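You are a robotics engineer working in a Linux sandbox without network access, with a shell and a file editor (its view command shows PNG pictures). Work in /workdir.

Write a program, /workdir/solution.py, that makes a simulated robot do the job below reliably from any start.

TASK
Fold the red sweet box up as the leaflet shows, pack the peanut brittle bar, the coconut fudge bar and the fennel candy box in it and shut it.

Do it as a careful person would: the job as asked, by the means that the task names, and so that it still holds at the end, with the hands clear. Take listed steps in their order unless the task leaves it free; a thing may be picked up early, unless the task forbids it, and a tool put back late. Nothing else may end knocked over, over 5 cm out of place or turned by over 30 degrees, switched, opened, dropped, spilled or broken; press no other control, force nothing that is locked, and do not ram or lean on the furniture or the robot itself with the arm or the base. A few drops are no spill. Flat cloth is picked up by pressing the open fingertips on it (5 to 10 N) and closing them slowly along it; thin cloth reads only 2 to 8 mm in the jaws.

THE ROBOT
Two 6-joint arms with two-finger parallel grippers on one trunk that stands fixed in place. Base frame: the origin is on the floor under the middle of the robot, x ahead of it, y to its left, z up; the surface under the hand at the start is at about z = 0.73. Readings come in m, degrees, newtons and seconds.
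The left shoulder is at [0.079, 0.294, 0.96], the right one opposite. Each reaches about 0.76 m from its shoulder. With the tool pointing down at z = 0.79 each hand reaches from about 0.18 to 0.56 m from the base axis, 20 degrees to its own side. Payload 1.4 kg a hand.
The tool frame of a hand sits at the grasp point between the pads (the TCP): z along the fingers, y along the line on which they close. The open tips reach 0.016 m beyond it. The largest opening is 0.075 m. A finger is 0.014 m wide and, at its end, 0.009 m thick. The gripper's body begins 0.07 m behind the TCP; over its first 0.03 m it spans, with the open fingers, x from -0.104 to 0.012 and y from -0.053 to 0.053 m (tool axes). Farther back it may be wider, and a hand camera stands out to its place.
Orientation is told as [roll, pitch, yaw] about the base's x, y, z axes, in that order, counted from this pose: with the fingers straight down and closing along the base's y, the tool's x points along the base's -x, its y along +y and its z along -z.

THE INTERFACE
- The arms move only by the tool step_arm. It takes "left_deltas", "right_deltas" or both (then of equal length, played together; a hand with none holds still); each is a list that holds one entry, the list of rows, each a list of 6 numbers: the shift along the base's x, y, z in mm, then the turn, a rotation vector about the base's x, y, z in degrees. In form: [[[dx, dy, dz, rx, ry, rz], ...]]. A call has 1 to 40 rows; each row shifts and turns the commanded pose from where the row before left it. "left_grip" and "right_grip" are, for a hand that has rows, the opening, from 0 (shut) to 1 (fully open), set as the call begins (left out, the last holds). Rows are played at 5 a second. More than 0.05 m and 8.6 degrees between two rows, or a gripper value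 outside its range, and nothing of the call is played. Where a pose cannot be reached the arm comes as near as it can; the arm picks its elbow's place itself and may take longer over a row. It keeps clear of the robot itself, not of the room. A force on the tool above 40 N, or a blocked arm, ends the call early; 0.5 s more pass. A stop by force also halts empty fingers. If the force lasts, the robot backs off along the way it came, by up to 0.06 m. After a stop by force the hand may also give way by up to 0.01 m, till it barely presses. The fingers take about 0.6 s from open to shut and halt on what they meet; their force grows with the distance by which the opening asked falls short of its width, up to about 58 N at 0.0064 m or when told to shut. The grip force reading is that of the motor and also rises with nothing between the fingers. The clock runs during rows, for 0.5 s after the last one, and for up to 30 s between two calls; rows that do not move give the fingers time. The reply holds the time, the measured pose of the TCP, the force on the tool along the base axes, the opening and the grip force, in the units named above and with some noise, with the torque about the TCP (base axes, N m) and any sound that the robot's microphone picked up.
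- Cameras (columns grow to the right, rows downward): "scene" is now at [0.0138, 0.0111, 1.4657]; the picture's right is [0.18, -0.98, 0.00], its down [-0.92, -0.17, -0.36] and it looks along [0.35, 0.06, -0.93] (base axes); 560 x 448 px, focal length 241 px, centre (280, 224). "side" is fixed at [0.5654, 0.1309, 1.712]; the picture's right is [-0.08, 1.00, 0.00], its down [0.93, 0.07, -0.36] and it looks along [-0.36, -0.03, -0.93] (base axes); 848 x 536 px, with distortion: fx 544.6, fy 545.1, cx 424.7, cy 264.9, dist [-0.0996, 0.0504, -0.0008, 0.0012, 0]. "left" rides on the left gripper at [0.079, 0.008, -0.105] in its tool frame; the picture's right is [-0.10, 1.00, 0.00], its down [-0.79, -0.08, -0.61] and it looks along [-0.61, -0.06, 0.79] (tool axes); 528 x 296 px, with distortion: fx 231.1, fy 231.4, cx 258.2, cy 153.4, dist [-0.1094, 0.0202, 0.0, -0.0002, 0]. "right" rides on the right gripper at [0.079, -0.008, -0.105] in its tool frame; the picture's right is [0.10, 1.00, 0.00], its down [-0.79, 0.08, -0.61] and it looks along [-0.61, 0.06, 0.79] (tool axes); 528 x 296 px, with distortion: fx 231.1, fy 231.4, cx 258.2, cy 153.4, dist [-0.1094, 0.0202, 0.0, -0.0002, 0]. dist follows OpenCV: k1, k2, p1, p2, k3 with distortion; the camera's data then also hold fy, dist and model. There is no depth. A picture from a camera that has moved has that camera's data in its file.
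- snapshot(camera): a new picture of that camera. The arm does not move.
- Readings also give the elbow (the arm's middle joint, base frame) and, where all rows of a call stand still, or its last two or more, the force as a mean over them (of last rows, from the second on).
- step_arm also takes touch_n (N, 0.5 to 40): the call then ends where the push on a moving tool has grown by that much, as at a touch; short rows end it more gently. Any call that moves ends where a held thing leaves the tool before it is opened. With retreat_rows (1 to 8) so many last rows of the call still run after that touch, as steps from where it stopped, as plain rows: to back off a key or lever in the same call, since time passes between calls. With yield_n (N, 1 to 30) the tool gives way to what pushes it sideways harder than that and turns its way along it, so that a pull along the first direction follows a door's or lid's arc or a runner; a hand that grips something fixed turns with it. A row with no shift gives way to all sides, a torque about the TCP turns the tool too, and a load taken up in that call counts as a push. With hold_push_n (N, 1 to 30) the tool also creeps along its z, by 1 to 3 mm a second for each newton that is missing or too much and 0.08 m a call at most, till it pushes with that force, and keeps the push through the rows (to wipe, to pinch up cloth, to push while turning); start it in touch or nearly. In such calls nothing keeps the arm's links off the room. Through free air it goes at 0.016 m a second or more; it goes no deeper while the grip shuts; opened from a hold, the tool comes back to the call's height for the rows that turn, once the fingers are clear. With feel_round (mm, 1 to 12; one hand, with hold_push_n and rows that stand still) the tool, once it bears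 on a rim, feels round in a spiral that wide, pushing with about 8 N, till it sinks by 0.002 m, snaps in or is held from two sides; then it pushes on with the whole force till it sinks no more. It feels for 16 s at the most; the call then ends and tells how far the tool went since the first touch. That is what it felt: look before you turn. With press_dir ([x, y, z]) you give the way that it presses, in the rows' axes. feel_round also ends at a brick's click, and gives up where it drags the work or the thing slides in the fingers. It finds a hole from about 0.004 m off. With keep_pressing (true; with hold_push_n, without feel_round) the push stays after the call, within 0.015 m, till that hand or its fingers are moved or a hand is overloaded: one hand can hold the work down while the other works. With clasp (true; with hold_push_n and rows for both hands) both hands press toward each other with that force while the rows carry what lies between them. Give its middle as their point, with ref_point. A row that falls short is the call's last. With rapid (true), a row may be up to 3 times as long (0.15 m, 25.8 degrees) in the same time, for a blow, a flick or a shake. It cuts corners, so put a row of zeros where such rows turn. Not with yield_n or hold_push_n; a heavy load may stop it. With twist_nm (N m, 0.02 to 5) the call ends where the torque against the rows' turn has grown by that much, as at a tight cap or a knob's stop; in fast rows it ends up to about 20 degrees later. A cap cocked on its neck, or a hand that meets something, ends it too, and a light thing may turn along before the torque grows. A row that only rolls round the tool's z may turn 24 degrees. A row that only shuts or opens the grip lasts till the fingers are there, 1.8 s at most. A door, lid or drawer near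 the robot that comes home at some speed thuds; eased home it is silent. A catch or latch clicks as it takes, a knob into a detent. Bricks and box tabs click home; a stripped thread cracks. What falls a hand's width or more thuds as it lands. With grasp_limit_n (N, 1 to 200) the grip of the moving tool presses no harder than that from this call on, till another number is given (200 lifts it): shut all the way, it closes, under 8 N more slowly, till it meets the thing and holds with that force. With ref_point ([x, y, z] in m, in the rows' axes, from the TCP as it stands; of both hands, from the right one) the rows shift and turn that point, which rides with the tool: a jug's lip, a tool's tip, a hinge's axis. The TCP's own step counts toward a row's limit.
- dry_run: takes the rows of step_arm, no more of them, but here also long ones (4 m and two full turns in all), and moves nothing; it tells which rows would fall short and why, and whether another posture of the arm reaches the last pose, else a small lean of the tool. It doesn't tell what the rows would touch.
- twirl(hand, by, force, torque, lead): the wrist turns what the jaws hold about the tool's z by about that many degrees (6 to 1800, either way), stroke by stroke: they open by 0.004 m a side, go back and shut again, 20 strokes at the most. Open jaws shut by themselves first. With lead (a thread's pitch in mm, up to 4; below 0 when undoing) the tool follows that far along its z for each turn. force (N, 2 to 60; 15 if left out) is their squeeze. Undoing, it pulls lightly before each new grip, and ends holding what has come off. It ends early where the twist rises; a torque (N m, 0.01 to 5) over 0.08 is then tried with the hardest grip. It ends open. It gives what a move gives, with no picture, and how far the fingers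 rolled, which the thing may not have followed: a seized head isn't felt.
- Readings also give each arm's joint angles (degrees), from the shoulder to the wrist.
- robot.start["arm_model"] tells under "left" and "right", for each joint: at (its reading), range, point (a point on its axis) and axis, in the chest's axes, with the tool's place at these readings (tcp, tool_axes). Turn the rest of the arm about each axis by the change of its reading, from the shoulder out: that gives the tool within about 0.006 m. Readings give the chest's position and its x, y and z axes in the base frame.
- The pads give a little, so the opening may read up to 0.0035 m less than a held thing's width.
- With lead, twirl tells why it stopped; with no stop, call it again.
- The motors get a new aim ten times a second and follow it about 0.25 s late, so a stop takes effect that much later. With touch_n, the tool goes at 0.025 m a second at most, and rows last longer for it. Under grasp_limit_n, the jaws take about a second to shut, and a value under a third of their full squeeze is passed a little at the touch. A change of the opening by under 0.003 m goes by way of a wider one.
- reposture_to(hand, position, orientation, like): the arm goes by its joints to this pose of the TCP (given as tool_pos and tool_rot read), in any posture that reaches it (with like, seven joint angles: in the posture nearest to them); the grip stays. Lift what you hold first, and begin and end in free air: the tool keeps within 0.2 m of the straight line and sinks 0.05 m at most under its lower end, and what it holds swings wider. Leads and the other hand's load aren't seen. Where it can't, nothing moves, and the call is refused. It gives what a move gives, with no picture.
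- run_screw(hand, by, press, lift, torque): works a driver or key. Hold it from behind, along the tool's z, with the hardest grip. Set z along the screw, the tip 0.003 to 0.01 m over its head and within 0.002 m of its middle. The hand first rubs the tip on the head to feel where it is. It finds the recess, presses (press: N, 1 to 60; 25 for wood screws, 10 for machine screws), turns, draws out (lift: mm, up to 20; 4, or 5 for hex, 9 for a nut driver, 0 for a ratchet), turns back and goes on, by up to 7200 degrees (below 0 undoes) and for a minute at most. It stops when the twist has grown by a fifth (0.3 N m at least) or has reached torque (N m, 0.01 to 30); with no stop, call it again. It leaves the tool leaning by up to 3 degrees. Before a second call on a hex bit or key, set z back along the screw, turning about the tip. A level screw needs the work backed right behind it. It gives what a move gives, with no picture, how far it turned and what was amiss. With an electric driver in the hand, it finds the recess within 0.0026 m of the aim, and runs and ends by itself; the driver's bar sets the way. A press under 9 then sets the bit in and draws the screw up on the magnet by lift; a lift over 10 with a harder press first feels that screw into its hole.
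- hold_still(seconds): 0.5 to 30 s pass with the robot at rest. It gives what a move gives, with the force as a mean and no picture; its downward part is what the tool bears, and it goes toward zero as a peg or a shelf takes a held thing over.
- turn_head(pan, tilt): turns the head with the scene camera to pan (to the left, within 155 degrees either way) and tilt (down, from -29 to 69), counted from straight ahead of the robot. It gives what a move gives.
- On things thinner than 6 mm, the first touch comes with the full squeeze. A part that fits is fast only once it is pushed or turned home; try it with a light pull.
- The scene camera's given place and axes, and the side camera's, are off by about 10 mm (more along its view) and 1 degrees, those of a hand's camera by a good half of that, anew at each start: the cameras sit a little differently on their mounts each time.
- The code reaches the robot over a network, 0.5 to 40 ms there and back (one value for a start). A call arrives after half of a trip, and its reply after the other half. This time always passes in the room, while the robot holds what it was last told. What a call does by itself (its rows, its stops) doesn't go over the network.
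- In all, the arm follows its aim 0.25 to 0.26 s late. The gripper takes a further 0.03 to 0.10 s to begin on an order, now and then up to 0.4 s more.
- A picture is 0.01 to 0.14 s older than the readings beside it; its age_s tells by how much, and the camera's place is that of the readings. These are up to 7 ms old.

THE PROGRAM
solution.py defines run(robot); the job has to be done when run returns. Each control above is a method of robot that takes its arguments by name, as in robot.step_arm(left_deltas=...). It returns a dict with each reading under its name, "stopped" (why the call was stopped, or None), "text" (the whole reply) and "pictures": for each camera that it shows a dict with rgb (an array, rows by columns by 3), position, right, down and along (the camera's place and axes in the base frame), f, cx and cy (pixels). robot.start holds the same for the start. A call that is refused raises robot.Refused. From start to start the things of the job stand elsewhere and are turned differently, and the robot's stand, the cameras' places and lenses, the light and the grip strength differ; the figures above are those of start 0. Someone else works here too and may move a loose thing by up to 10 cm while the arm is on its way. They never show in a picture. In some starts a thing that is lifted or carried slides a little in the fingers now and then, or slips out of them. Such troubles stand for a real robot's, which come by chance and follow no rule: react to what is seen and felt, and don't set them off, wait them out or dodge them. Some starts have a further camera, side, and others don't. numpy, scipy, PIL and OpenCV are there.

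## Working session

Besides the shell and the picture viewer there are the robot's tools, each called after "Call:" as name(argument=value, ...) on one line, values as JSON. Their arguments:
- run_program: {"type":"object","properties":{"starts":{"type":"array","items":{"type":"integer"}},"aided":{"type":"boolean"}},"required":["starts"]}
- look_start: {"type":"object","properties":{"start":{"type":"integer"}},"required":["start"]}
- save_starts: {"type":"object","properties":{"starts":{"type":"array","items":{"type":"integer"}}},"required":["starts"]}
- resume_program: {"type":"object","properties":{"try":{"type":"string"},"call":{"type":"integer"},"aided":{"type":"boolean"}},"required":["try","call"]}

Start 0 reads:
clock: 0.0
left_tool_pos: [0.3488, 0.188, 0.9422]
left_tool_rot: [0.2, -0.6, -0.2]
left_force: [-0.2, -0.1, 0.3]
left_torque: [-0.02, -0.01, 0.01]
left_gripper_width: 0.0751
left_finger_force: 0.1
left_joint angles: [18.8, 17.3, 0.0, 93.1, 69.1, 90.4, 18.7]
left_elbow: [0.1495, 0.2661, 1.2118]
right_tool_pos: [0.3132, -0.1196, 0.9937]
right_tool_rot: [0.0, -0.6, 0.1]
right_force: [0.6, -1.0, -0.2]
right_torque: [-0.01, 0.02, 0.03]
right_gripper_width: 0.0752
right_finger_force: 0.0
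right_joint angles: [31.5, 16.3, 0.0, 82.6, 80.6, 90.3, 31.3]
right_elbow: [0.1398, -0.2518, 1.2106]
chest position: [-0.0001, -0.0, 0.96]
chest axes: [[1.0, -0.0004, 0.0], [0.0004, 1.0, 0.0], [0.0, 0.0, 1.0]]
head pan, tilt: [10.5, 69.2]
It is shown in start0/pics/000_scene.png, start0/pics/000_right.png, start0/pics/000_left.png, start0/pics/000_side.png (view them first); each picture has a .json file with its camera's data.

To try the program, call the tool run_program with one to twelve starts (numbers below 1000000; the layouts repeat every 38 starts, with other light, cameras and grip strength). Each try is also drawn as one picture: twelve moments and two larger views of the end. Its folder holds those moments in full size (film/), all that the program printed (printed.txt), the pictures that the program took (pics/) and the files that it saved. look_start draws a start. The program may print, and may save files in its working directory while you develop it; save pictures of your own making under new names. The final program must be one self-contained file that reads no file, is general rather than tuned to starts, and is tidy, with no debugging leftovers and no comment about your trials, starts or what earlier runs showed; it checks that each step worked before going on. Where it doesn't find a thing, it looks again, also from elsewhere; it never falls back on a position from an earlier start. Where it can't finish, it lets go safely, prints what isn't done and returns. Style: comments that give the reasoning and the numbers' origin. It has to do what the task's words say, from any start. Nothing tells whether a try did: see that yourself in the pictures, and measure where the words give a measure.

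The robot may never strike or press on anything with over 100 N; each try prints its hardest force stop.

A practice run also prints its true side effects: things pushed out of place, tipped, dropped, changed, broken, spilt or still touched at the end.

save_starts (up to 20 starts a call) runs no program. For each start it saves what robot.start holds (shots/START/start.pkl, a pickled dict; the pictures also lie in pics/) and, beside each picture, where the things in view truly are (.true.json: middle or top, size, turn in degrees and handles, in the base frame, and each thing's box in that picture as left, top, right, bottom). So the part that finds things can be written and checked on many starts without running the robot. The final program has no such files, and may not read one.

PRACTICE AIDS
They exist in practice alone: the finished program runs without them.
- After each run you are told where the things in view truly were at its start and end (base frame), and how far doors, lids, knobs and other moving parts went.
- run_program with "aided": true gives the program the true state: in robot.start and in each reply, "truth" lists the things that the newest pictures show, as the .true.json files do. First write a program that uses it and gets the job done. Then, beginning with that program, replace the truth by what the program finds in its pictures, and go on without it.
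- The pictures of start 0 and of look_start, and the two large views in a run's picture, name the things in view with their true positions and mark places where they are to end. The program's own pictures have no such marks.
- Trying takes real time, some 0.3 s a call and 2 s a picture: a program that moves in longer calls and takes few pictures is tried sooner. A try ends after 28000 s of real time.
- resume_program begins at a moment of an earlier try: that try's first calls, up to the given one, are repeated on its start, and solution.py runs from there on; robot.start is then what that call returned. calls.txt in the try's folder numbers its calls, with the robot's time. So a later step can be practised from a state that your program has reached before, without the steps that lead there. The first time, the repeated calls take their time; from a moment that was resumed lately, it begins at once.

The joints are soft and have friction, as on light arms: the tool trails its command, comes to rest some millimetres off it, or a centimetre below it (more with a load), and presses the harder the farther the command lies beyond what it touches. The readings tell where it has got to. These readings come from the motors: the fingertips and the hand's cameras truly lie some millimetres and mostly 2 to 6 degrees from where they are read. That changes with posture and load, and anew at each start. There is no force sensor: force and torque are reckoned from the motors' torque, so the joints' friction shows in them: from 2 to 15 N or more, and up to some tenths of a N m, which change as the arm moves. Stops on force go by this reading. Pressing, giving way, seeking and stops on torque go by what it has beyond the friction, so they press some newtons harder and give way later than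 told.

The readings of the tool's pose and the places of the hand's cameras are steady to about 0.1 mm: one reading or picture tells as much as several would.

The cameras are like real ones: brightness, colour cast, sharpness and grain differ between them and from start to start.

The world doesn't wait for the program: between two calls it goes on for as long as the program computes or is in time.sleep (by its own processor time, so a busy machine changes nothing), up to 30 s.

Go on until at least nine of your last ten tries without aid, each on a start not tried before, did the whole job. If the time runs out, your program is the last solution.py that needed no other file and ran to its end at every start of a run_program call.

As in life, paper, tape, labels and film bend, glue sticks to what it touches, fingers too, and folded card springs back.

```bash
cd /workdir; ls -laR . | head -50; cat start0/pics/*.json; nproc; free -g; python3 -c "import sys,cv2,numpy,scipy; print(sys.version, cv2.__version__, numpy.__version__, scipy.__version__)"
```

```text
.:
total 16
drwxr-xr-x  4 agent agent 4096 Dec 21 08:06 .
drwxr-xr-x 22 root  root  4096 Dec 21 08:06 ..
drwxr-xr-x  2 agent agent 4096 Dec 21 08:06 pics
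drwxr-xr-x  3 agent agent 4096 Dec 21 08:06 start0

./pics:
total 8
drwxr-xr-x 2 agent agent 4096 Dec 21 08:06 .
drwxr-xr-x 4 agent agent 4096 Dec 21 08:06 ..

./start0:
total 12
drwxr-xr-x 3 agent agent 4096 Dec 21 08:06 .
drwxr-xr-x 4 agent agent 4096 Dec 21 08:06 ..
drwxr-xr-x 2 agent agent 4096 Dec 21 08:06 pics

./start0/pics:
total 1276
drwxr-xr-x 2 agent agent   4096 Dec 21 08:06 .
drwxr-xr-x 3 agent agent   4096 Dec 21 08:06 ..
-rw-r--r-- 1 agent agent    269 Jan  1  1970 000_left.json
-rw-r--r-- 1 agent agent 199807 Jan  1  1970 000_left.png
-rw-r--r-- 1 agent agent    275 Jan  1  1970 000_right.json
-rw-r--r-- 1 agent agent 206795 Jan  1  1970 000_right.png
-rw-r--r-- 1 agent agent    195 Jan  1  1970 000_scene.json
-rw-r--r-- 1 agent agent 342548 Jan  1  1970 000_scene.png
-rw-r--r-- 1 agent agent    274 Jan  1  1970 000_side.json
-rw-r--r-- 1 agent agent 527503 Jan  1  1970 000_side.png
{"position": [0.2697, 0.1964, 1.0458], "right": [0.1, 0.995, 0.0036], "down": [0.78, -0.0807, 0.6205], "along": [0.6176, -0.0593, -0.7842], "f": 231.1, "cx": 258.2, "cy": 153.4, "fy": 231.4, "dist": [-0.1094, 0.0202, 0.0, -0.0002, 0], "model": "radial", "age_s": 0.016}{"position": [0.2326, -0.1281, 1.0978], "right": [-0.0994, 0.9951, -0.003], "down": [0.7801, 0.0799, 0.6206], "along": [0.6178, 0.0593, -0.7842], "f": 231.1, "cx": 258.2, "cy": 153.4, "fy": 231.4, "dist": [-0.1094, 0.0202, 0.0, -0.0002, 0], "model": "radial", "age_s": 0.029}{"position": [0.0138, 0.0111, 1.4657], "right": [0.1818, -0.9833, 0.0], "down": [-0.919, -0.1699, -0.3559], "along": [0.35, 0.0647, -0.9345], "f": 240.9, "cx": 280.0, "cy": 224.0, "age_s": 0.045}{"position": [0.5654, 0.1309, 1.712], "right": [-0.079, 0.9969, 0.0], "down": [0.9285, 0.0736, -0.364], "along": [-0.3628, -0.0287, -0.9314], "f": 544.6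, "cx": 424.7, "cy": 264.9, "fy": 545.1, "dist": [-0.0996, 0.0504, -0.0008, 0.0012, 0], "model": "radial", "age_s": 0.036}2
               total        used        free      shared  buff/cache   available
Mem:               3           0           3           0           0           3
Swap:              0           0           0
3.13.15 (main, Aug  5 2026, 12:25:43) [GCC 15.3.0] 4.12.0 2.3.5 1.16.1
```

View /workdir/start0/pics/000_scene.png

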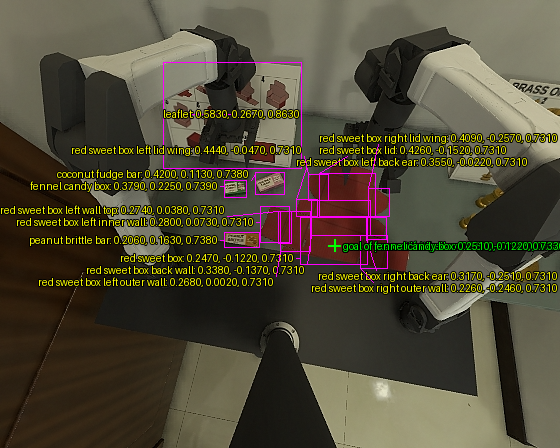

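View /workdir/start0/pics/000_side.png

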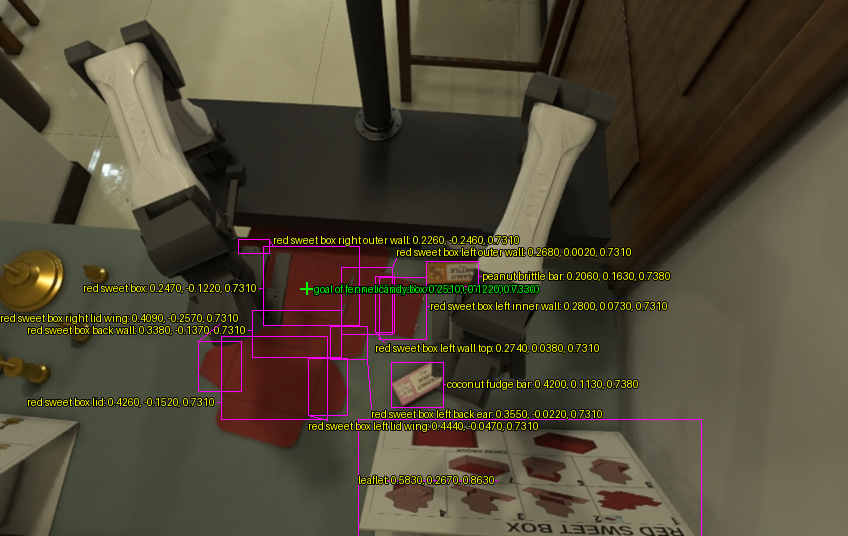

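View /workdir/start0/pics/000_left.png

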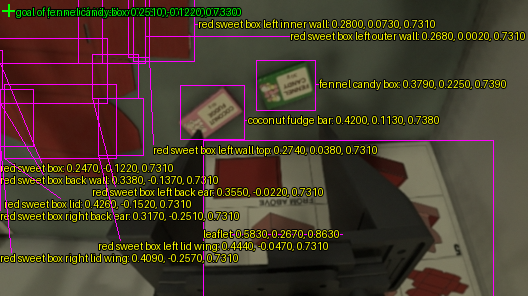

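View /workdir/start0/pics/000_right.png

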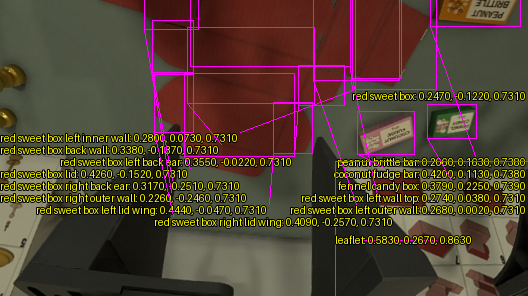

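Call:
save_starts(starts=[0,1,2,3,4,5,6,7,8,9,10,11,12,13,14,15,16,17,18,19])

```text
shots/0: start.pkl, pics/000_scene.true.json, pics/000_right.true.json, pics/000_left.true.json, pics/000_side.true.json
shots/1: start.pkl, pics/000_scene.true.json, pics/000_right.true.json, pics/000_left.true.json, pics/000_side.true.json
shots/2: start.pkl, pics/000_scene.true.json, pics/000_right.true.json, pics/000_left.true.json, pics/000_side.true.json
shots/3: start.pkl, pics/000_scene.true.json, pics/000_right.true.json, pics/000_left.true.json, pics/000_side.true.json
shots/4: start.pkl, pics/000_scene.true.json, pics/000_right.true.json, pics/000_left.true.json, pics/000_side.true.json
shots/5: start.pkl, pics/000_scene.true.json, pics/000_right.true.json, pics/000_left.true.json, pics/000_side.true.json
shots/6: start.pkl, pics/000_scene.true.json, pics/000_right.true.json, pics/000_left.true.json, pics/000_side.true.json
shots/7: start.pkl, pics/000_scene.true.json, pics/000_right.true.json, pics/000_left.true.json, pics/000_side.true.json
shots/8: start.pkl, pics/000_scene.true.json, pics/000_right.true.json, pics/000_left.true.json, pics/000_side.true.json
shots/9: start.pkl, pics/000_scene.true.json, pics/000_right.true.json, pics/000_left.true.json, pics/000_side.true.json
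shots/10: start.pkl, pics/000_scene.true.json, pics/000_right.true.json, pics/000_left.true.json, pics/000_side.true.json
shots/11: start.pkl, pics/000_scene.true.json, pics/000_right.true.json, pics/000_left.true.json, pics/000_side.true.json
shots/12: start.pkl, pics/000_scene.true.json, pics/000_right.true.json, pics/000_left.true.json, pics/000_side.true.json
shots/13: start.pkl, pics/000_scene.true.json, pics/000_right.true.json, pics/000_left.true.json, pics/000_side.true.json
shots/14: start.pkl, pics/000_scene.true.json, pics/000_right.true.json, pics/000_left.true.json, pics/000_side.true.json
shots/15: start.pkl, pics/000_scene.true.json, pics/000_right.true.json, pics/000_left.true.json, pics/000_side.true.json
shots/16: start.pkl, pics/000_scene.true.json, pics/000_right.true.json, pics/000_left.true.json, pics/000_side.true.json
shots/17: start.pkl, pics/000_scene.true.json, pics/000_right.true.json, pics/000_left.true.json, pics/000_side.true.json
shots/18: start.pkl, pics/000_scene.true.json, pics/000_right.true.json, pics/000_left.true.json, pics/000_side.true.json
shots/19: start.pkl, pics/000_scene.true.json, pics/000_right.true.json, pics/000_left.true.json, pics/000_side.true.json
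```

Call:
save_starts(starts=[20,21,22,23,24,25,26,27,28,29,30,31,32,33,34,35,36,37])

```text
shots/20: start.pkl, pics/000_scene.true.json, pics/000_right.true.json, pics/000_left.true.json, pics/000_side.true.json
shots/21: start.pkl, pics/000_scene.true.json, pics/000_right.true.json, pics/000_left.true.json, pics/000_side.true.json
shots/22: start.pkl, pics/000_scene.true.json, pics/000_right.true.json, pics/000_left.true.json, pics/000_side.true.json
shots/23: start.pkl, pics/000_scene.true.json, pics/000_right.true.json, pics/000_left.true.json, pics/000_side.true.json
shots/24: start.pkl, pics/000_scene.true.json, pics/000_right.true.json, pics/000_left.true.json, pics/000_side.true.json
shots/25: start.pkl, pics/000_scene.true.json, pics/000_right.true.json, pics/000_left.true.json, pics/000_side.true.json
shots/26: start.pkl, pics/000_scene.true.json, pics/000_right.true.json, pics/000_left.true.json, pics/000_side.true.json
shots/27: start.pkl, pics/000_scene.true.json, pics/000_right.true.json, pics/000_left.true.json, pics/000_side.true.json
shots/28: start.pkl, pics/000_scene.true.json, pics/000_right.true.json, pics/000_left.true.json, pics/000_side.true.json
shots/29: start.pkl, pics/000_scene.true.json, pics/000_right.true.json, pics/000_left.true.json, pics/000_side.true.json
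shots/30: start.pkl, pics/000_scene.true.json, pics/000_right.true.json, pics/000_left.true.json, pics/000_side.true.json
shots/31: start.pkl, pics/000_scene.true.json, pics/000_right.true.json, pics/000_left.true.json, pics/000_side.true.json
shots/32: start.pkl, pics/000_scene.true.json, pics/000_right.true.json, pics/000_left.true.json, pics/000_side.true.json
shots/33: start.pkl, pics/000_scene.true.json, pics/000_right.true.json, pics/000_left.true.json, pics/000_side.true.json
shots/34: start.pkl, pics/000_scene.true.json, pics/000_right.true.json, pics/000_left.true.json, pics/000_side.true.json
shots/35: start.pkl, pics/000_scene.true.json, pics/000_right.true.json, pics/000_left.true.json, pics/000_side.true.json
shots/36: start.pkl, pics/000_scene.true.json, pics/000_right.true.json, pics/000_left.true.json, pics/000_side.true.json
shots/37: start.pkl, pics/000_scene.true.json, pics/000_right.true.json, pics/000_left.true.json, pics/000_side.true.json
```

```bash
cd /workdir; ls shots/0 shots/0/pics; cat shots/0/pics/000_scene.true.json; echo; python3 -c "
import pickle
d=pickle.load(open('shots/0/start.pkl','rb'))
for k,v in d.items():
    if k=='pictures':
        for c,p in v.items(): print(c,{a:(b if a!='rgb' else b.shape) for a,b in p.items()})
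    else: print(k,':',v)
"
```

```text
shots/0:
pics
start.pkl

shots/0/pics:
000_left.json
000_left.png
000_left.true.json
000_right.json
000_right.png
000_right.true.json
000_scene.json
000_scene.png
000_scene.true.json
000_side.json
000_side.png
000_side.true.json
{"time_s": 0.0, "things": [{"name": "red sweet box", "centre": [0.247, -0.122, 0.731], "size": [0.186, 0.118, 0.003], "yaw": -100.0, "tilt": 0, "foot_top_z": [0.73, 0.733], "box": [300, 217, 367, 264]}, {"name": "peanut brittle bar", "centre": [0.206, 0.163, 0.738], "size": [0.105, 0.042, 0.016], "yaw": -84.0, "tilt": 0, "foot_top_z": [0.73, 0.746], "box": [224, 232, 259, 247]}, {"name": "red sweet box inside", "top": [0.251, -0.122, 0.733], "size": [0.142, 0.091], "yaw": -100.0}, {"name": "coconut fudge bar", "centre": [0.42, 0.113, 0.738], "size": [0.09, 0.044, 0.017], "yaw": -56.0, "tilt": 0, "foot_top_z": [0.73, 0.747], "box": [255, 172, 284, 194]}, {"name": "fennel candy box", "centre": [0.379, 0.225, 0.739], "size": [0.07, 0.046, 0.018], "yaw": -71.0, "tilt": 0, "foot_top_z": [0.73, 0.748], "box": [224, 180, 246, 197]}, {"name": "red sweet box left inner wall", "centre": [0.28, 0.073, 0.731], "handles": [[0.284, 0.097, 0.731]], "moves": "turns", "axis": [0.99, -0.17, 0.0], "pivot": [0.274, 0.041, 0.731], "now": 0.0, "shut_open": [90.0, 0.0], "box": [260, 206, 289, 242]}, {"name": "red sweet box back wall", "centre": [0.338, -0.137, 0.731], "moves": "turns", "axis": [-0.17, -0.99, 0.0], "pivot": [0.305, -0.132, 0.731], "now": -0.0, "shut_open": [90.0, 0.0], "box": [311, 200, 370, 235]}, {"name": "leaflet", "centre": [0.583, 0.267, 0.863], "size": [0.42, 0.193, 0.265], "yaw": -88.0, "tilt": 0, "foot_top_z": [0.73, 0.995], "box": [163, 62, 301, 168]}, {"name": "red sweet box left wall top", "centre": [0.274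, 0.038, 0.731], "moves": "turns", "axis": [0.99, -0.17, 0.0], "pivot": [0.273, 0.034, 0.731], "now": 0.0, "shut_open": [90.0, 0.0], "box": [278, 211, 291, 243]}, {"name": "red sweet box left back ear", "centre": [0.355, -0.022, 0.731], "handles": [[0.355, -0.001, 0.731]], "moves": "turns", "axis": [0.99, -0.17, 0.0], "pivot": [0.353, -0.048, 0.731], "now": 0.0, "shut_open": [90.0, 0.0], "box": [296, 199, 317, 216]}, {"name": "red sweet box lid", "centre": [0.426, -0.152, 0.731], "moves": "turns", "axis": [-0.17, -0.99, 0.0], "pivot": [0.369, -0.142, 0.731], "now": -0.0, "shut_open": [90.0, 0.0], "box": [319, 173, 375, 216]}, {"name": "red sweet box right back ear", "centre": [0.317, -0.251, 0.731], "handles": [[0.31, -0.271, 0.731]], "moves": "turns", "axis": [-0.99, 0.17, 0.0], "pivot": [0.323, -0.226, 0.731], "now": 0.0, "shut_open": [90.0, 0.0], "box": [366, 217, 386, 239]}, {"name": "red sweet box left outer wall", "centre": [0.268, 0.002, 0.731], "moves": "turns", "axis": [0.99, -0.17, 0.0], "pivot": [0.263, -0.03, 0.731], "now": -0.0, "shut_open": [90.0, 0.0], "box": [280, 211, 310, 251]}, {"name": "red sweet box right outer wall", "centre": [0.226, -0.246, 0.731], "moves": "turns", "axis": [-0.99, 0.17, 0.0], "pivot": [0.232, -0.214, 0.731], "now": -0.0, "shut_open": [90.0, 0.0], "box": [360, 235, 387, 268]}, {"name": "red sweet box left lid wing", "centre": [0.444, -0.047, 0.731], "handles": [[0.46, -0.026, 0.731]], "moves": "turns", "axis": [0.99, -0.17, 0.0], "pivot": [0.438, -0.071, 0.731], "now": 0.0, "shut_open": [90.0, 0.0], "box": [308, 174, 328, 200]}, {"name": "red sweet box right lid wing", "centre": [0.409, -0.257, 0.731], "handles": [[0.417, -0.282, 0.731]], "moves": "turns", "axis": [-0.99, 0.17, 0.0], "pivot": [0.411, -0.232, 0.731], "now": 0.0, "shut_open":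 [90.0, 0.0], "box": [368, 188, 389, 216]}]}
stopped : None
text : clock: 0.0
left_tool_pos: [0.3488, 0.188, 0.9422]
left_tool_rot: [0.2, -0.6, -0.2]
left_force: [-0.2, -0.1, 0.3]
left_torque: [-0.02, -0.01, 0.01]
left_gripper_width: 0.0751
left_finger_force: 0.1
left_joint angles: [18.8, 17.3, 0.0, 93.1, 69.1, 90.4, 18.7]
left_elbow: [0.1495, 0.2661, 1.2118]
right_tool_pos: [0.3132, -0.1196, 0.9937]
right_tool_rot: [0.0, -0.6, 0.1]
right_force: [0.6, -1.0, -0.2]
right_torque: [-0.01, 0.02, 0.03]
right_gripper_width: 0.0752
right_finger_force: 0.0
right_joint angles: [31.5, 16.3, 0.0, 82.6, 80.6, 90.3, 31.3]
right_elbow: [0.1398, -0.2518, 1.2106]
chest position: [-0.0001, -0.0, 0.96]
chest axes: [[1.0, -0.0004, 0.0], [0.0004, 1.0, 0.0], [0.0, 0.0, 1.0]]
head pan, tilt: [10.5, 69.2]
clock : 0.0
left_tool_pos : [0.3488, 0.188, 0.9422]
left_tool_rot : [0.2, -0.6, -0.2]
left_force : [-0.2, -0.1, 0.3]
left_torque : [-0.02, -0.01, 0.01]
left_gripper_width : 0.0751
left_finger_force : 0.1
left_joint angles : [18.8, 17.3, 0.0, 93.1, 69.1, 90.4, 18.7]
left_elbow : [0.1495, 0.2661, 1.2118]
right_tool_pos : [0.3132, -0.1196, 0.9937]
right_tool_rot : [0.0, -0.6, 0.1]
right_force : [0.6, -1.0, -0.2]
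right_torque : [-0.01, 0.02, 0.03]
right_gripper_width : 0.0752
right_finger_force : 0.0
right_joint angles : [31.5, 16.3, 0.0, 82.6, 80.6, 90.3, 31.3]
right_elbow : [0.1398, -0.2518, 1.2106]
chest position : [-0.0001, -0.0, 0.96]
chest axes : [[1.0, -0.0004, 0.0], [0.0004, 1.0, 0.0], [0.0, 0.0, 1.0]]
head pan, tilt : [10.5, 69.2]
scene {'position': array([0.0138, 0.0111, 1.4657]), 'right': array([ 0.1818, -0.9833,  0.    ]), 'down': array([-0.919 , -0.1699, -0.3559]), 'along': array([ 0.35  ,  0.0647, -0.9345]), 'f': 240.9, 'cx': 280.0, 'cy': 224.0, 'age_s': 0.045, 'rgb': (448, 560, 3)}
right {'position': array([ 0.2326, -0.1281,  1.0978]), 'right': array([-0.0994,  0.9951, -0.003 ]), 'down': array([0.7801, 0.0799, 0.6206]), 'along': array([ 0.6178,  0.0593, -0.7842]), 'f': 231.1, 'cx': 258.2, 'cy': 153.4, 'fy': 231.4, 'dist': array([-0.1094,  0.0202,  0.    , -0.0002,  0.    ]), 'model': 'radial', 'age_s': 0.029, 'rgb': (296, 528, 3)}
left {'position': array([0.2697, 0.1964, 1.0458]), 'right': array([0.1   , 0.995 , 0.0036]), 'down': array([ 0.78  , -0.0807,  0.6205]), 'along': array([ 0.6176, -0.0593, -0.7842]), 'f': 231.1, 'cx': 258.2, 'cy': 153.4, 'fy': 231.4, 'dist': array([-0.1094,  0.0202,  0.    , -0.0002,  0.    ]), 'model': 'radial', 'age_s': 0.016, 'rgb': (296, 528, 3)}
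side {'position': array([0.5654, 0.1309, 1.712 ]), 'right': array([-0.079 ,  0.9969,  0.    ]), 'down': array([ 0.9285,  0.0736, -0.364 ]), 'along': array([-0.3628, -0.0287, -0.9314]), 'f': 544.6, 'cx': 424.7, 'cy': 264.9, 'fy': 545.1, 'dist': array([-0.0996,  0.0504, -0.0008,  0.0012,  0.    ]), 'model': 'radial', 'age_s': 0.036, 'rgb': (536, 848, 3)}
arm_model : {'left': {'at': [18.82, 17.31, 0.0, 93.09, 69.13, 90.4, 18.68], 'range': [[-148.0, 173.0], [-88.0, 118.0], [0.0, 0.0], [2.0, 175.0], [-88.0, 88.0], [2.0, 178.0], [-118.0, 118.0]], 'point': [[0.06, 0.3, -0.0409], [0.0789, 0.2935, 0.0], [0.0789, 0.2935, 0.0], [0.1533, 0.2682, 0.252], [0.3904, 0.1874, 0.2229], [0.4284, 0.1745, 0.1493], [0.3914, 0.1873, 0.1136]], 'axis': [[0.0, 0.0, -1.0], [0.3225, 0.9466, 0.0], [0.0, 0.0, 0.0], [0.3225, 0.9466, 0.0], [0.3225, 0.9466, 0.0], [0.9465, -0.3225, 0.0084], [-0.0102, -0.0038, 0.9999]], 'slides': [False, False, False, False, False, False, False], 'tcp': [0.3487, 0.1879, -0.0178], 'tool_axes': [[-0.9999, 0.0024, -0.0102], [0.0024, 1.0, 0.0038], [0.0102, 0.0038, -0.9999]]}, 'right': {'at': [31.46, 16.33, 0.0, 82.62, 80.57, 90.35, 31.34], 'range': [[-148.0, 173.0], [-88.0, 118.0], [0.0, 0.0], [2.0, 175.0], [-88.0, 88.0], [2.0, 178.0], [-118.0, 118.0]], 'point': [[0.06, -0.3, -0.0409], [0.077, -0.2895, 0.0], [0.077, -0.2895, 0.0], [0.1404, -0.2508, 0.2534], [0.3548, -0.1196, 0.2745], [0.389, -0.0987, 0.2008], [0.3557, -0.1193, 0.1652]], 'axis': [[0.0, 0.0, 1.0], [-0.5219, 0.853, 0.0], [0.0, 0.0, 0.0], [-0.5219, 0.853, 0.0], [-0.5219, 0.853, 0.0], [-0.853, -0.5219, -0.0084], [0.0104, -0.0008, -0.9999]], 'slides': [False, False, False, False, False, False, False], 'tcp': [0.313, -0.1195, 0.0338], 'tool_axes': [[-0.9999, -0.0021, -0.0104], [-0.0021, 1.0, -0.0008], [0.0104, -0.0008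, -0.9999]]}}
```

View /workdir/shots/0/pics/000_side.png

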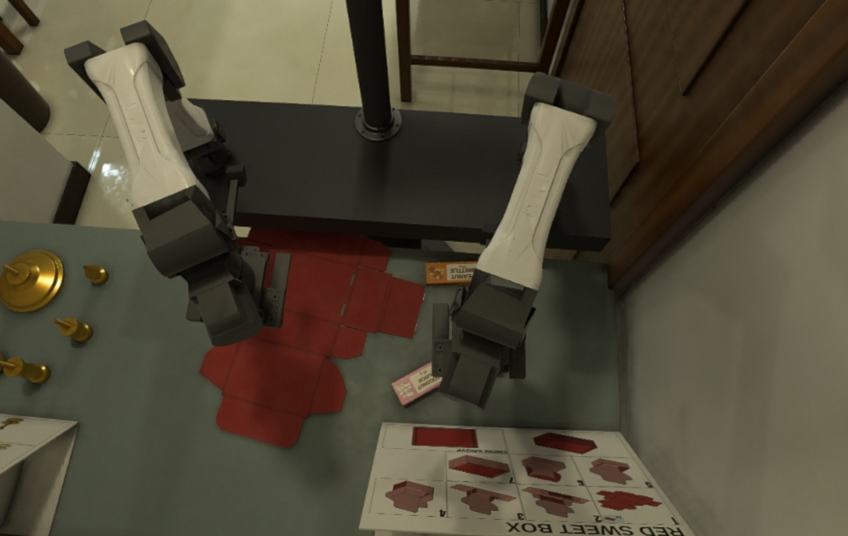

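```bash
cd /workdir; cat > survey.py <<'E'
import json,pickle,glob,numpy as np
from PIL import Image
for s in range(38):
    th={}
    for c in ['scene','side','left','right']:
        try: j=json.load(open(f'shots/{s}/pics/000_{c}.true.json'))
        except Exception as e: print(s,c,'none'); continue
        for t in j['things']: th[t['name']]=t
    d=pickle.load(open(f'shots/{s}/start.pkl','rb'))
    print('==',s,list(d['pictures']),d['head pan, tilt'],d['left_tool_pos'],d['right_tool_pos'], d['chest position'])
    for n,t in th.items():
        if 'size' in t and 'centre' in t: print('   ',n,t['centre'],t['size'],t['yaw'])
E
python3 survey.py
```

```text
== 0 ['scene', 'right', 'left', 'side'] [10.5, 69.2] [0.3488, 0.188, 0.9422] [0.3132, -0.1196, 0.9937] [-0.0001, -0.0, 0.96]
    red sweet box [0.247, -0.122, 0.731] [0.186, 0.118, 0.003] -100.0
    peanut brittle bar [0.206, 0.163, 0.738] [0.105, 0.042, 0.016] -84.0
    coconut fudge bar [0.42, 0.113, 0.738] [0.09, 0.044, 0.017] -56.0
    fennel candy box [0.379, 0.225, 0.739] [0.07, 0.046, 0.018] -71.0
    leaflet [0.583, 0.267, 0.863] [0.42, 0.193, 0.265] -88.0Traceback (most recent call last):
  File "/workdir/survey.py", line 10, in <module>
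    print('==',s,list(d['pictures']),d['head pan, tilt'],d['left_tool_pos'],d['right_tool_pos'], d['chest position'])
                                     ~^^^^^^^^^^^^^^^^^^
KeyError: 'head pan, tilt'
```

```bash
cd /workdir; mkdir -p v; python3 -c "
from PIL import Image
for k in range(2):
    W=Image.new('RGB',(560*4,448*3))
    for i in range(12):
        W.paste(Image.open(f'shots/{k*12+i}/pics/000_scene.png'),((i%4)*560,(i//4)*448))
    W.save(f'v/m{k}.png')
"
```

```text
(no output)
```

View /workdir/v/m0.png

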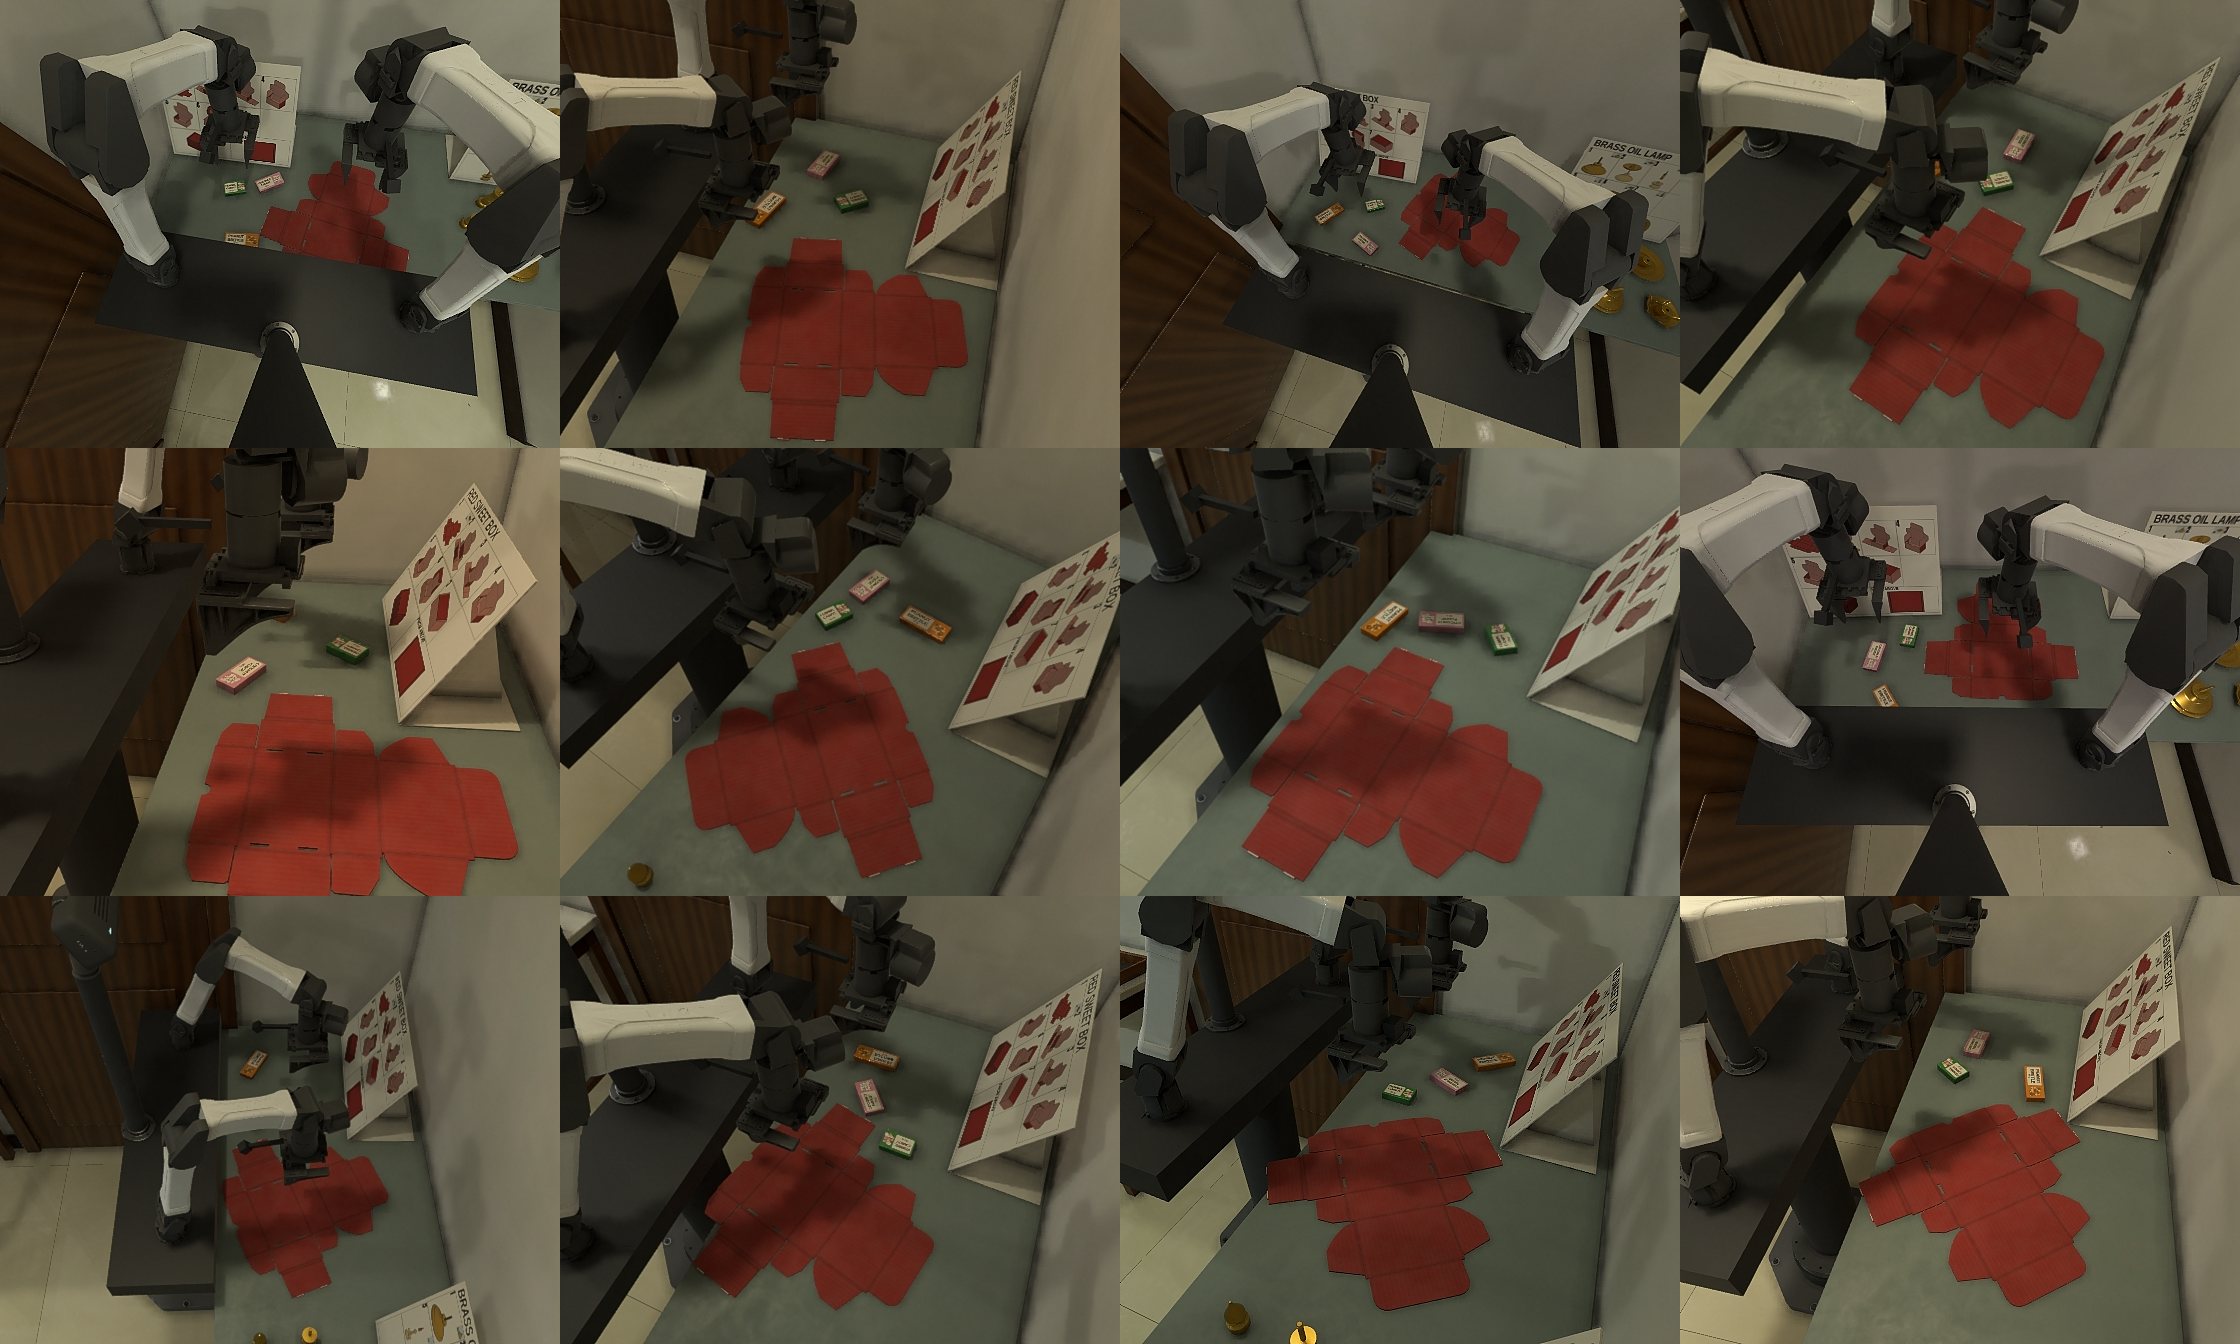

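```bash
cd /workdir; cat > survey.py <<'E'
import json,pickle,glob,numpy as np
from PIL import Image
for s in range(38):
    th={}
    for c in ['scene','side','left','right']:
        try: j=json.load(open(f'shots/{s}/pics/000_{c}.true.json'))
        except Exception as e: continue
        for t in j['things']: th[t['name']]=t
    d=pickle.load(open(f'shots/{s}/start.pkl','rb'))
    P=d['pictures']
    b=th['red sweet box']
    print(s,''.join(k[:2] for k in P),d.get('head pan, tilt'),'sc',np.round(P['scene']['position'],2),P['scene']['f'],'| box',b['centre'],b['size'],b['yaw'],'leaf',th.get('leaflet',{}).get('centre'),th.get('leaflet',{}).get('yaw'))
    print('       ',[ (n[:4],th[n]['centre'][:2],th[n]['size'],th[n]['yaw']) for n in ['peanut brittle bar','coconut fudge bar','fennel candy box'] if n in th])
E
python3 survey.py
```

```text
0 scrilesi [10.5, 69.2] sc [0.01 0.01 1.47] 240.9 | box [0.247, -0.122, 0.731] [0.186, 0.118, 0.003] -100.0 leaf [0.583, 0.267, 0.863] -88.0
        [('pean', [0.206, 0.163], [0.105, 0.042, 0.016], -84.0), ('coco', [0.42, 0.113], [0.09, 0.044, 0.017], -56.0), ('fenn', [0.379, 0.225], [0.07, 0.046, 0.018], -71.0)]
1 scrilesi None sc [ 0.67 -0.71  1.7 ] 615.4 | box [0.456, -0.069, 0.731] [0.186, 0.118, 0.003] -76.0 leaf None None
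        [('pean', [0.261, 0.199], [0.105, 0.042, 0.016], -105.0), ('coco', [0.339, 0.389], [0.09, 0.044, 0.017], -101.0), ('fenn', [0.439, 0.285], [0.07, 0.046, 0.018], -140.0)]
2 scrilesi [17.0, 61.6] sc [0.02 0.02 1.47] 222.1 | box [0.505, -0.052, 0.731] [0.186, 0.118, 0.003] 159.0 leaf None None
        [('pean', [0.349, 0.366], [0.105, 0.042, 0.016], -34.0), ('coco', [0.272, 0.193], [0.09, 0.044, 0.017], -114.0), ('fenn', [0.436, 0.214], [0.07, 0.046, 0.018], -57.0)]
3 scrilesi None sc [ 0.62 -0.42  1.56] 482.7 | box [0.414, -0.085, 0.731] [0.186, 0.118, 0.003] -94.0 leaf None None
        [('pean', [0.222, 0.152], [0.105, 0.042, 0.016], 72.0), ('coco', [0.377, 0.342], [0.09, 0.044, 0.017], -89.0), ('fenn', [0.375, 0.215], [0.07, 0.046, 0.018], -135.0)]
4 scrilesi None sc [ 0.46 -0.67  1.33] 554.5 | box [0.403, -0.138, 0.731] [0.186, 0.118, 0.003] -89.0 leaf [0.653, 0.242, 0.863] -88.0
        [('pean', [0.308, 0.374], [0.105, 0.042, 0.016], -29.0), ('coco', [0.289, 0.129], [0.09, 0.044, 0.017], -121.0), ('fenn', [0.478, 0.231], [0.07, 0.046, 0.018], 145.0)]
5 scrilesi None sc [ 0.72 -0.44  1.62] 503.2 | box [0.512, -0.105, 0.731] [0.186, 0.118, 0.003] 142.0 leaf None None
        [('pean', [0.492, 0.216], [0.105, 0.042, 0.016], -2.0), ('coco', [0.337, 0.238], [0.09, 0.044, 0.017], -100.0), ('fenn', [0.318, 0.126], [0.07, 0.046, 0.018], 65.0)]
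6 scrilesi None sc [ 0.68 -0.53  1.44] 520.5 | box [0.402, -0.125, 0.731] [0.186, 0.118, 0.003] -92.0 leaf None None
        [('pean', [0.309, 0.16], [0.105, 0.042, 0.016], -101.0), ('coco', [0.414, 0.204], [0.09, 0.044, 0.017], -159.0), ('fenn', [0.538, 0.208], [0.07, 0.046, 0.018], 126.0)]
7 scrilesi [0.4, 68.9] sc [0.02 0.   1.47] 265.1 | box [0.343, -0.135, 0.731] [0.186, 0.118, 0.003] -91.0 leaf None None
        [('pean', [0.203, 0.191], [0.105, 0.042, 0.016], -147.0), ('coco', [0.346, 0.244], [0.09, 0.044, 0.017], 168.0), ('fenn', [0.417, 0.146], [0.07, 0.046, 0.018], 170.0)]
8 scrilesi None sc [ 0.28 -0.92  2.22] 615.4 | box [0.321, -0.199, 0.731] [0.186, 0.118, 0.003] -71.0 leaf [0.632, 0.225, 0.863] -93.0
        [('pean', [0.262, 0.305], [0.105, 0.042, 0.016], -120.0), ('coco', [0.265, 0.11], [0.09, 0.044, 0.017], -81.0), ('fenn', [0.393, 0.089], [0.07, 0.046, 0.018], -32.0)]
9 scrilesi None sc [ 0.55 -0.36  1.56] 459.7 | box [0.312, -0.024, 0.731] [0.186, 0.118, 0.003] -103.0 leaf None None
        [('pean', [0.349, 0.37], [0.105, 0.042, 0.016], -179.0), ('coco', [0.375, 0.249], [0.09, 0.044, 0.017], 128.0), ('fenn', [0.477, 0.155], [0.07, 0.046, 0.018], 179.0)]
10 scrilesi None sc [ 0.69 -0.75  1.4 ] 467.5 | box [0.431, -0.156, 0.731] [0.186, 0.118, 0.003] -144.0 leaf None None
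        [('pean', [0.542, 0.28], [0.105, 0.042, 0.016], 39.0), ('coco', [0.462, 0.151], [0.09, 0.044, 0.017], 154.0), ('fenn', [0.372, 0.057], [0.07, 0.046, 0.018], -1.0)]
11 scrilesi None sc [ 0.55 -0.62  1.51] 473.4 | box [0.453, -0.064, 0.731] [0.186, 0.118, 0.003] -142.0 leaf None None
        [('pean', [0.55, 0.183], [0.105, 0.042, 0.016], -80.0), ('coco', [0.39, 0.297], [0.09, 0.044, 0.017], 84.0), ('fenn', [0.354, 0.189], [0.07, 0.046, 0.018], 141.0)]
12 scrilesi None sc [ 0.52 -0.5   1.46] 464.1 | box [0.436, 0.049, 0.731] [0.186, 0.118, 0.003] -121.0 leaf None None
        [('pean', [0.407, 0.45], [0.105, 0.042, 0.016], 22.0), ('coco', [0.398, 0.278], [0.09, 0.044, 0.017], 0.0), ('fenn', [0.527, 0.331], [0.07, 0.046, 0.018], 124.0)]
13 scrilesi None sc [ 0.67 -0.44  1.62] 394.5 | box [0.435, -0.162, 0.731] [0.186, 0.118, 0.003] -104.0 leaf None None
        [('pean', [0.354, 0.42], [0.105, 0.042, 0.016], 77.0), ('coco', [0.488, 0.166], [0.09, 0.044, 0.017], 13.0), ('fenn', [0.345, 0.15], [0.07, 0.046, 0.018], 67.0)]
14 scrilesi None sc [ 0.56 -0.53  1.42] 522.9 | box [0.41, -0.115, 0.731] [0.186, 0.118, 0.003] -84.0 leaf None None
        [('pean', [0.358, 0.211], [0.105, 0.042, 0.016], 171.0), ('coco', [0.449, 0.366], [0.09, 0.044, 0.017], 180.0), ('fenn', [0.485, 0.216], [0.07, 0.046, 0.018], 179.0)]
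15 scrilesi None sc [ 0.58 -0.75  1.87] 615.4 | box [0.394, -0.178, 0.731] [0.186, 0.118, 0.003] -111.0 leaf None None
        [('pean', [0.336, 0.118], [0.105, 0.042, 0.016], -60.0), ('coco', [0.312, 0.346], [0.09, 0.044, 0.017], -136.0), ('fenn', [0.424, 0.242], [0.07, 0.046, 0.018], 156.0)]
16 scrilesi None sc [ 0.55 -0.32  1.39] 544.1 | box [0.456, 0.156, 0.731] [0.186, 0.118, 0.003] -46.0 leaf [0.451, 0.634, 0.863] -47.0
        [('pean', [0.291, 0.381], [0.105, 0.042, 0.016], -171.0), ('coco', [0.228, 0.497], [0.09, 0.044, 0.017], 135.0), ('fenn', [0.454, 0.404], [0.07, 0.046, 0.018], -91.0)]
17 scrilesi [2.5, 70.3] sc [0.01 0.   1.46] 239.0 | box [0.245, -0.218, 0.731] [0.186, 0.118, 0.003] -114.0 leaf [0.594, 0.259, 0.863] -91.0
        [('pean', [0.264, 0.109], [0.105, 0.042, 0.016], 169.0), ('coco', [0.261, 0.292], [0.09, 0.044, 0.017], -45.0), ('fenn', [0.369, 0.167], [0.07, 0.046, 0.018], -100.0)]
18 scrilesi None sc [-0.63 -0.82  1.97] 615.4 | box [0.356, -0.171, 0.731] [0.186, 0.118, 0.003] -120.0 leaf [0.57, 0.258, 0.863] -96.0
        [('pean', [0.268, 0.302], [0.105, 0.042, 0.016], -105.0), ('coco', [0.267, 0.169], [0.09, 0.044, 0.017], 51.0), ('fenn', [0.382, 0.156], [0.07, 0.046, 0.018], 67.0)]
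19 scrilesi [13.9, 65.7] sc [0.02 0.02 1.47] 241.1 | box [0.317, -0.093, 0.731] [0.186, 0.118, 0.003] -103.0 leaf [0.631, 0.262, 0.863] -95.0
        [('pean', [0.324, 0.267], [0.105, 0.042, 0.016], 98.0), ('coco', [0.315, 0.374], [0.09, 0.044, 0.017], 20.0), ('fenn', [0.46, 0.127], [0.07, 0.046, 0.018], 134.0)]
20 scrilesi [14.8, 59.0] sc [0.03 0.02 1.48] 210.5 | box [0.444, -0.146, 0.731] [0.186, 0.118, 0.003] -87.0 leaf [0.639, 0.305, 0.863] -90.0
        [('pean', [0.378, 0.353], [0.105, 0.042, 0.016], 159.0), ('coco', [0.24, 0.274], [0.09, 0.044, 0.017], 48.0), ('fenn', [0.28, 0.082], [0.07, 0.046, 0.018], 91.0)]
21 scrilesi None sc [ 0.52 -0.43  1.6 ] 419.1 | box [0.3, -0.134, 0.731] [0.186, 0.118, 0.003] -103.0 leaf None None
        [('pean', [0.227, 0.296], [0.105, 0.042, 0.016], -37.0), ('coco', [0.391, 0.133], [0.09, 0.044, 0.017], 146.0), ('fenn', [0.354, 0.319], [0.07, 0.046, 0.018], 103.0)]
22 scrilesi None sc [ 0.52 -0.74  1.54] 615.4 | box [0.444, 0.16, 0.731] [0.186, 0.118, 0.003] -60.0 leaf [0.475, 0.637, 0.863] -44.0
        [('pean', [0.255, 0.281], [0.105, 0.042, 0.016], 128.0), ('coco', [0.234, 0.476], [0.09, 0.044, 0.017], 177.0), ('fenn', [0.427, 0.433], [0.07, 0.046, 0.018], -23.0)]
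23 scrilesi None sc [ 0.46 -0.59  1.53] 522.6 | box [0.423, -0.038, 0.731] [0.186, 0.118, 0.003] 140.0 leaf None None
        [('pean', [0.302, 0.228], [0.105, 0.042, 0.016], 75.0), ('coco', [0.418, 0.206], [0.09, 0.044, 0.017], -140.0), ('fenn', [0.541, 0.126], [0.07, 0.046, 0.018], 113.0)]
24 scrilesi None sc [ 0.57 -0.7   1.37] 509.6 | box [0.355, -0.199, 0.731] [0.186, 0.118, 0.003] -99.0 leaf None None
        [('pean', [0.247, 0.108], [0.105, 0.042, 0.016], 180.0), ('coco', [0.408, 0.137], [0.09, 0.044, 0.017], -114.0), ('fenn', [0.3, 0.302], [0.07, 0.046, 0.018], -102.0)]
25 scrilesi None sc [ 0.61 -0.58  1.41] 473.0 | box [0.342, -0.135, 0.731] [0.186, 0.118, 0.003] -98.0 leaf [0.689, 0.255, 0.863] -90.0
        [('pean', [0.292, 0.246], [0.105, 0.042, 0.016], 41.0), ('coco', [0.424, 0.168], [0.09, 0.044, 0.017], -54.0), ('fenn', [0.529, 0.174], [0.07, 0.046, 0.018], 152.0)]
26 scrilesi None sc [ 0.46 -0.52  1.65] 446.5 | box [0.446, -0.172, 0.731] [0.186, 0.118, 0.003] -117.0 leaf None None
        [('pean', [0.496, 0.246], [0.105, 0.042, 0.016], 90.0), ('coco', [0.623, 0.054], [0.09, 0.044, 0.017], -163.0), ('fenn', [0.385, 0.083], [0.07, 0.046, 0.018], 30.0)]
27 scrilesi None sc [ 0.68 -0.99  1.49] 615.4 | box [0.411, -0.138, 0.731] [0.186, 0.118, 0.003] -109.0 leaf None None
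        [('pean', [0.473, 0.325], [0.105, 0.042, 0.016], -18.0), ('coco', [0.377, 0.281], [0.09, 0.044, 0.017], -87.0), ('fenn', [0.525, 0.228], [0.07, 0.046, 0.018], -170.0)]
28 scrilesi None sc [ 0.06 -0.7   1.53] 493.1 | box [0.311, -0.212, 0.731] [0.186, 0.118, 0.003] 145.0 leaf None None
        [('pean', [0.482, 0.038], [0.105, 0.042, 0.016], 17.0), ('coco', [0.561, 0.132], [0.09, 0.044, 0.017], 156.0), ('fenn', [0.566, -0.027], [0.07, 0.046, 0.018], 131.0)]
29 scrilesi None sc [ 0.6  -0.51  1.49] 467.7 | box [0.422, -0.118, 0.731] [0.186, 0.118, 0.003] -94.0 leaf None None
        [('pean', [0.376, 0.279], [0.105, 0.042, 0.016], -89.0), ('coco', [0.517, 0.198], [0.09, 0.044, 0.017], -96.0), ('fenn', [0.589, 0.071], [0.07, 0.046, 0.018], 132.0)]
30 scrilesi None sc [ 0.46 -0.5   1.55] 478.9 | box [0.321, -0.125, 0.731] [0.186, 0.118, 0.003] -105.0 leaf None None
        [('pean', [0.39, 0.217], [0.105, 0.042, 0.016], 142.0), ('coco', [0.514, 0.274], [0.09, 0.044, 0.017], -136.0), ('fenn', [0.498, 0.118], [0.07, 0.046, 0.018], 114.0)]
31 scrilesi None sc [-0.64 -0.07  1.56] 615.4 | box [0.321, -0.17, 0.731] [0.186, 0.118, 0.003] -142.0 leaf None None
        [('pean', [0.554, -0.147], [0.105, 0.042, 0.016], 176.0), ('coco', [0.441, 0.083], [0.09, 0.044, 0.017], 27.0), ('fenn', [0.644, 0.014], [0.07, 0.046, 0.018], -79.0)]
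32 scrilesi None sc [-0.04 -0.73  1.03] 563.1 | box [0.33, -0.122, 0.731] [0.186, 0.118, 0.003] -118.0 leaf None None
        [('pean', [0.329, 0.147], [0.105, 0.042, 0.016], 38.0), ('coco', [0.455, 0.272], [0.09, 0.044, 0.017], -111.0), ('fenn', [0.442, 0.161], [0.07, 0.046, 0.018], 31.0)]
33 scrilesi [11.3, 65.7] sc [0.02 0.01 1.47] 222.5 | box [0.365, -0.169, 0.731] [0.186, 0.118, 0.003] -90.0 leaf None None
        [('pean', [0.238, 0.175], [0.105, 0.042, 0.016], 135.0), ('coco', [0.355, 0.248], [0.09, 0.044, 0.017], 115.0), ('fenn', [0.454, 0.126], [0.07, 0.046, 0.018], -75.0)]
34 scrilesi None sc [-0.17 -0.04  1.59] 503.0 | box [0.357, -0.248, 0.731] [0.186, 0.118, 0.003] -130.0 leaf None None
        [('pean', [0.554, 0.152], [0.105, 0.042, 0.016], 41.0), ('coco', [0.472, 0.006], [0.09, 0.044, 0.017], 157.0), ('fenn', [0.643, 0.044], [0.07, 0.046, 0.018], 167.0)]
35 scrilesi None sc [-0.08 -1.06  1.14] 615.4 | box [0.249, -0.147, 0.731] [0.186, 0.118, 0.003] -88.0 leaf None None
        [('pean', [0.268, 0.307], [0.105, 0.042, 0.016], 127.0), ('coco', [0.386, 0.229], [0.09, 0.044, 0.017], 60.0), ('fenn', [0.346, 0.09], [0.07, 0.046, 0.018], -142.0)]
36 scrilesi None sc [ 0.48 -1.03  1.58] 615.4 | box [0.453, -0.186, 0.731] [0.186, 0.118, 0.003] -111.0 leaf None None
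        [('pean', [0.4, 0.227], [0.105, 0.042, 0.016], 3.0), ('coco', [0.508, 0.149], [0.09, 0.044, 0.017], -158.0), ('fenn', [0.574, 0.288], [0.07, 0.046, 0.018], 82.0)]
37 scrilesi None sc [ 0.76 -0.35  1.5 ] 491.9 | box [0.399, -0.08, 0.731] [0.186, 0.118, 0.003] -84.0 leaf None None
        [('pean', [0.466, 0.299], [0.105, 0.042, 0.016], -151.0), ('coco', [0.385, 0.192], [0.09, 0.044, 0.017], 8.0), ('fenn', [0.536, 0.144], [0.07, 0.046, 0.018], 111.0)]
```

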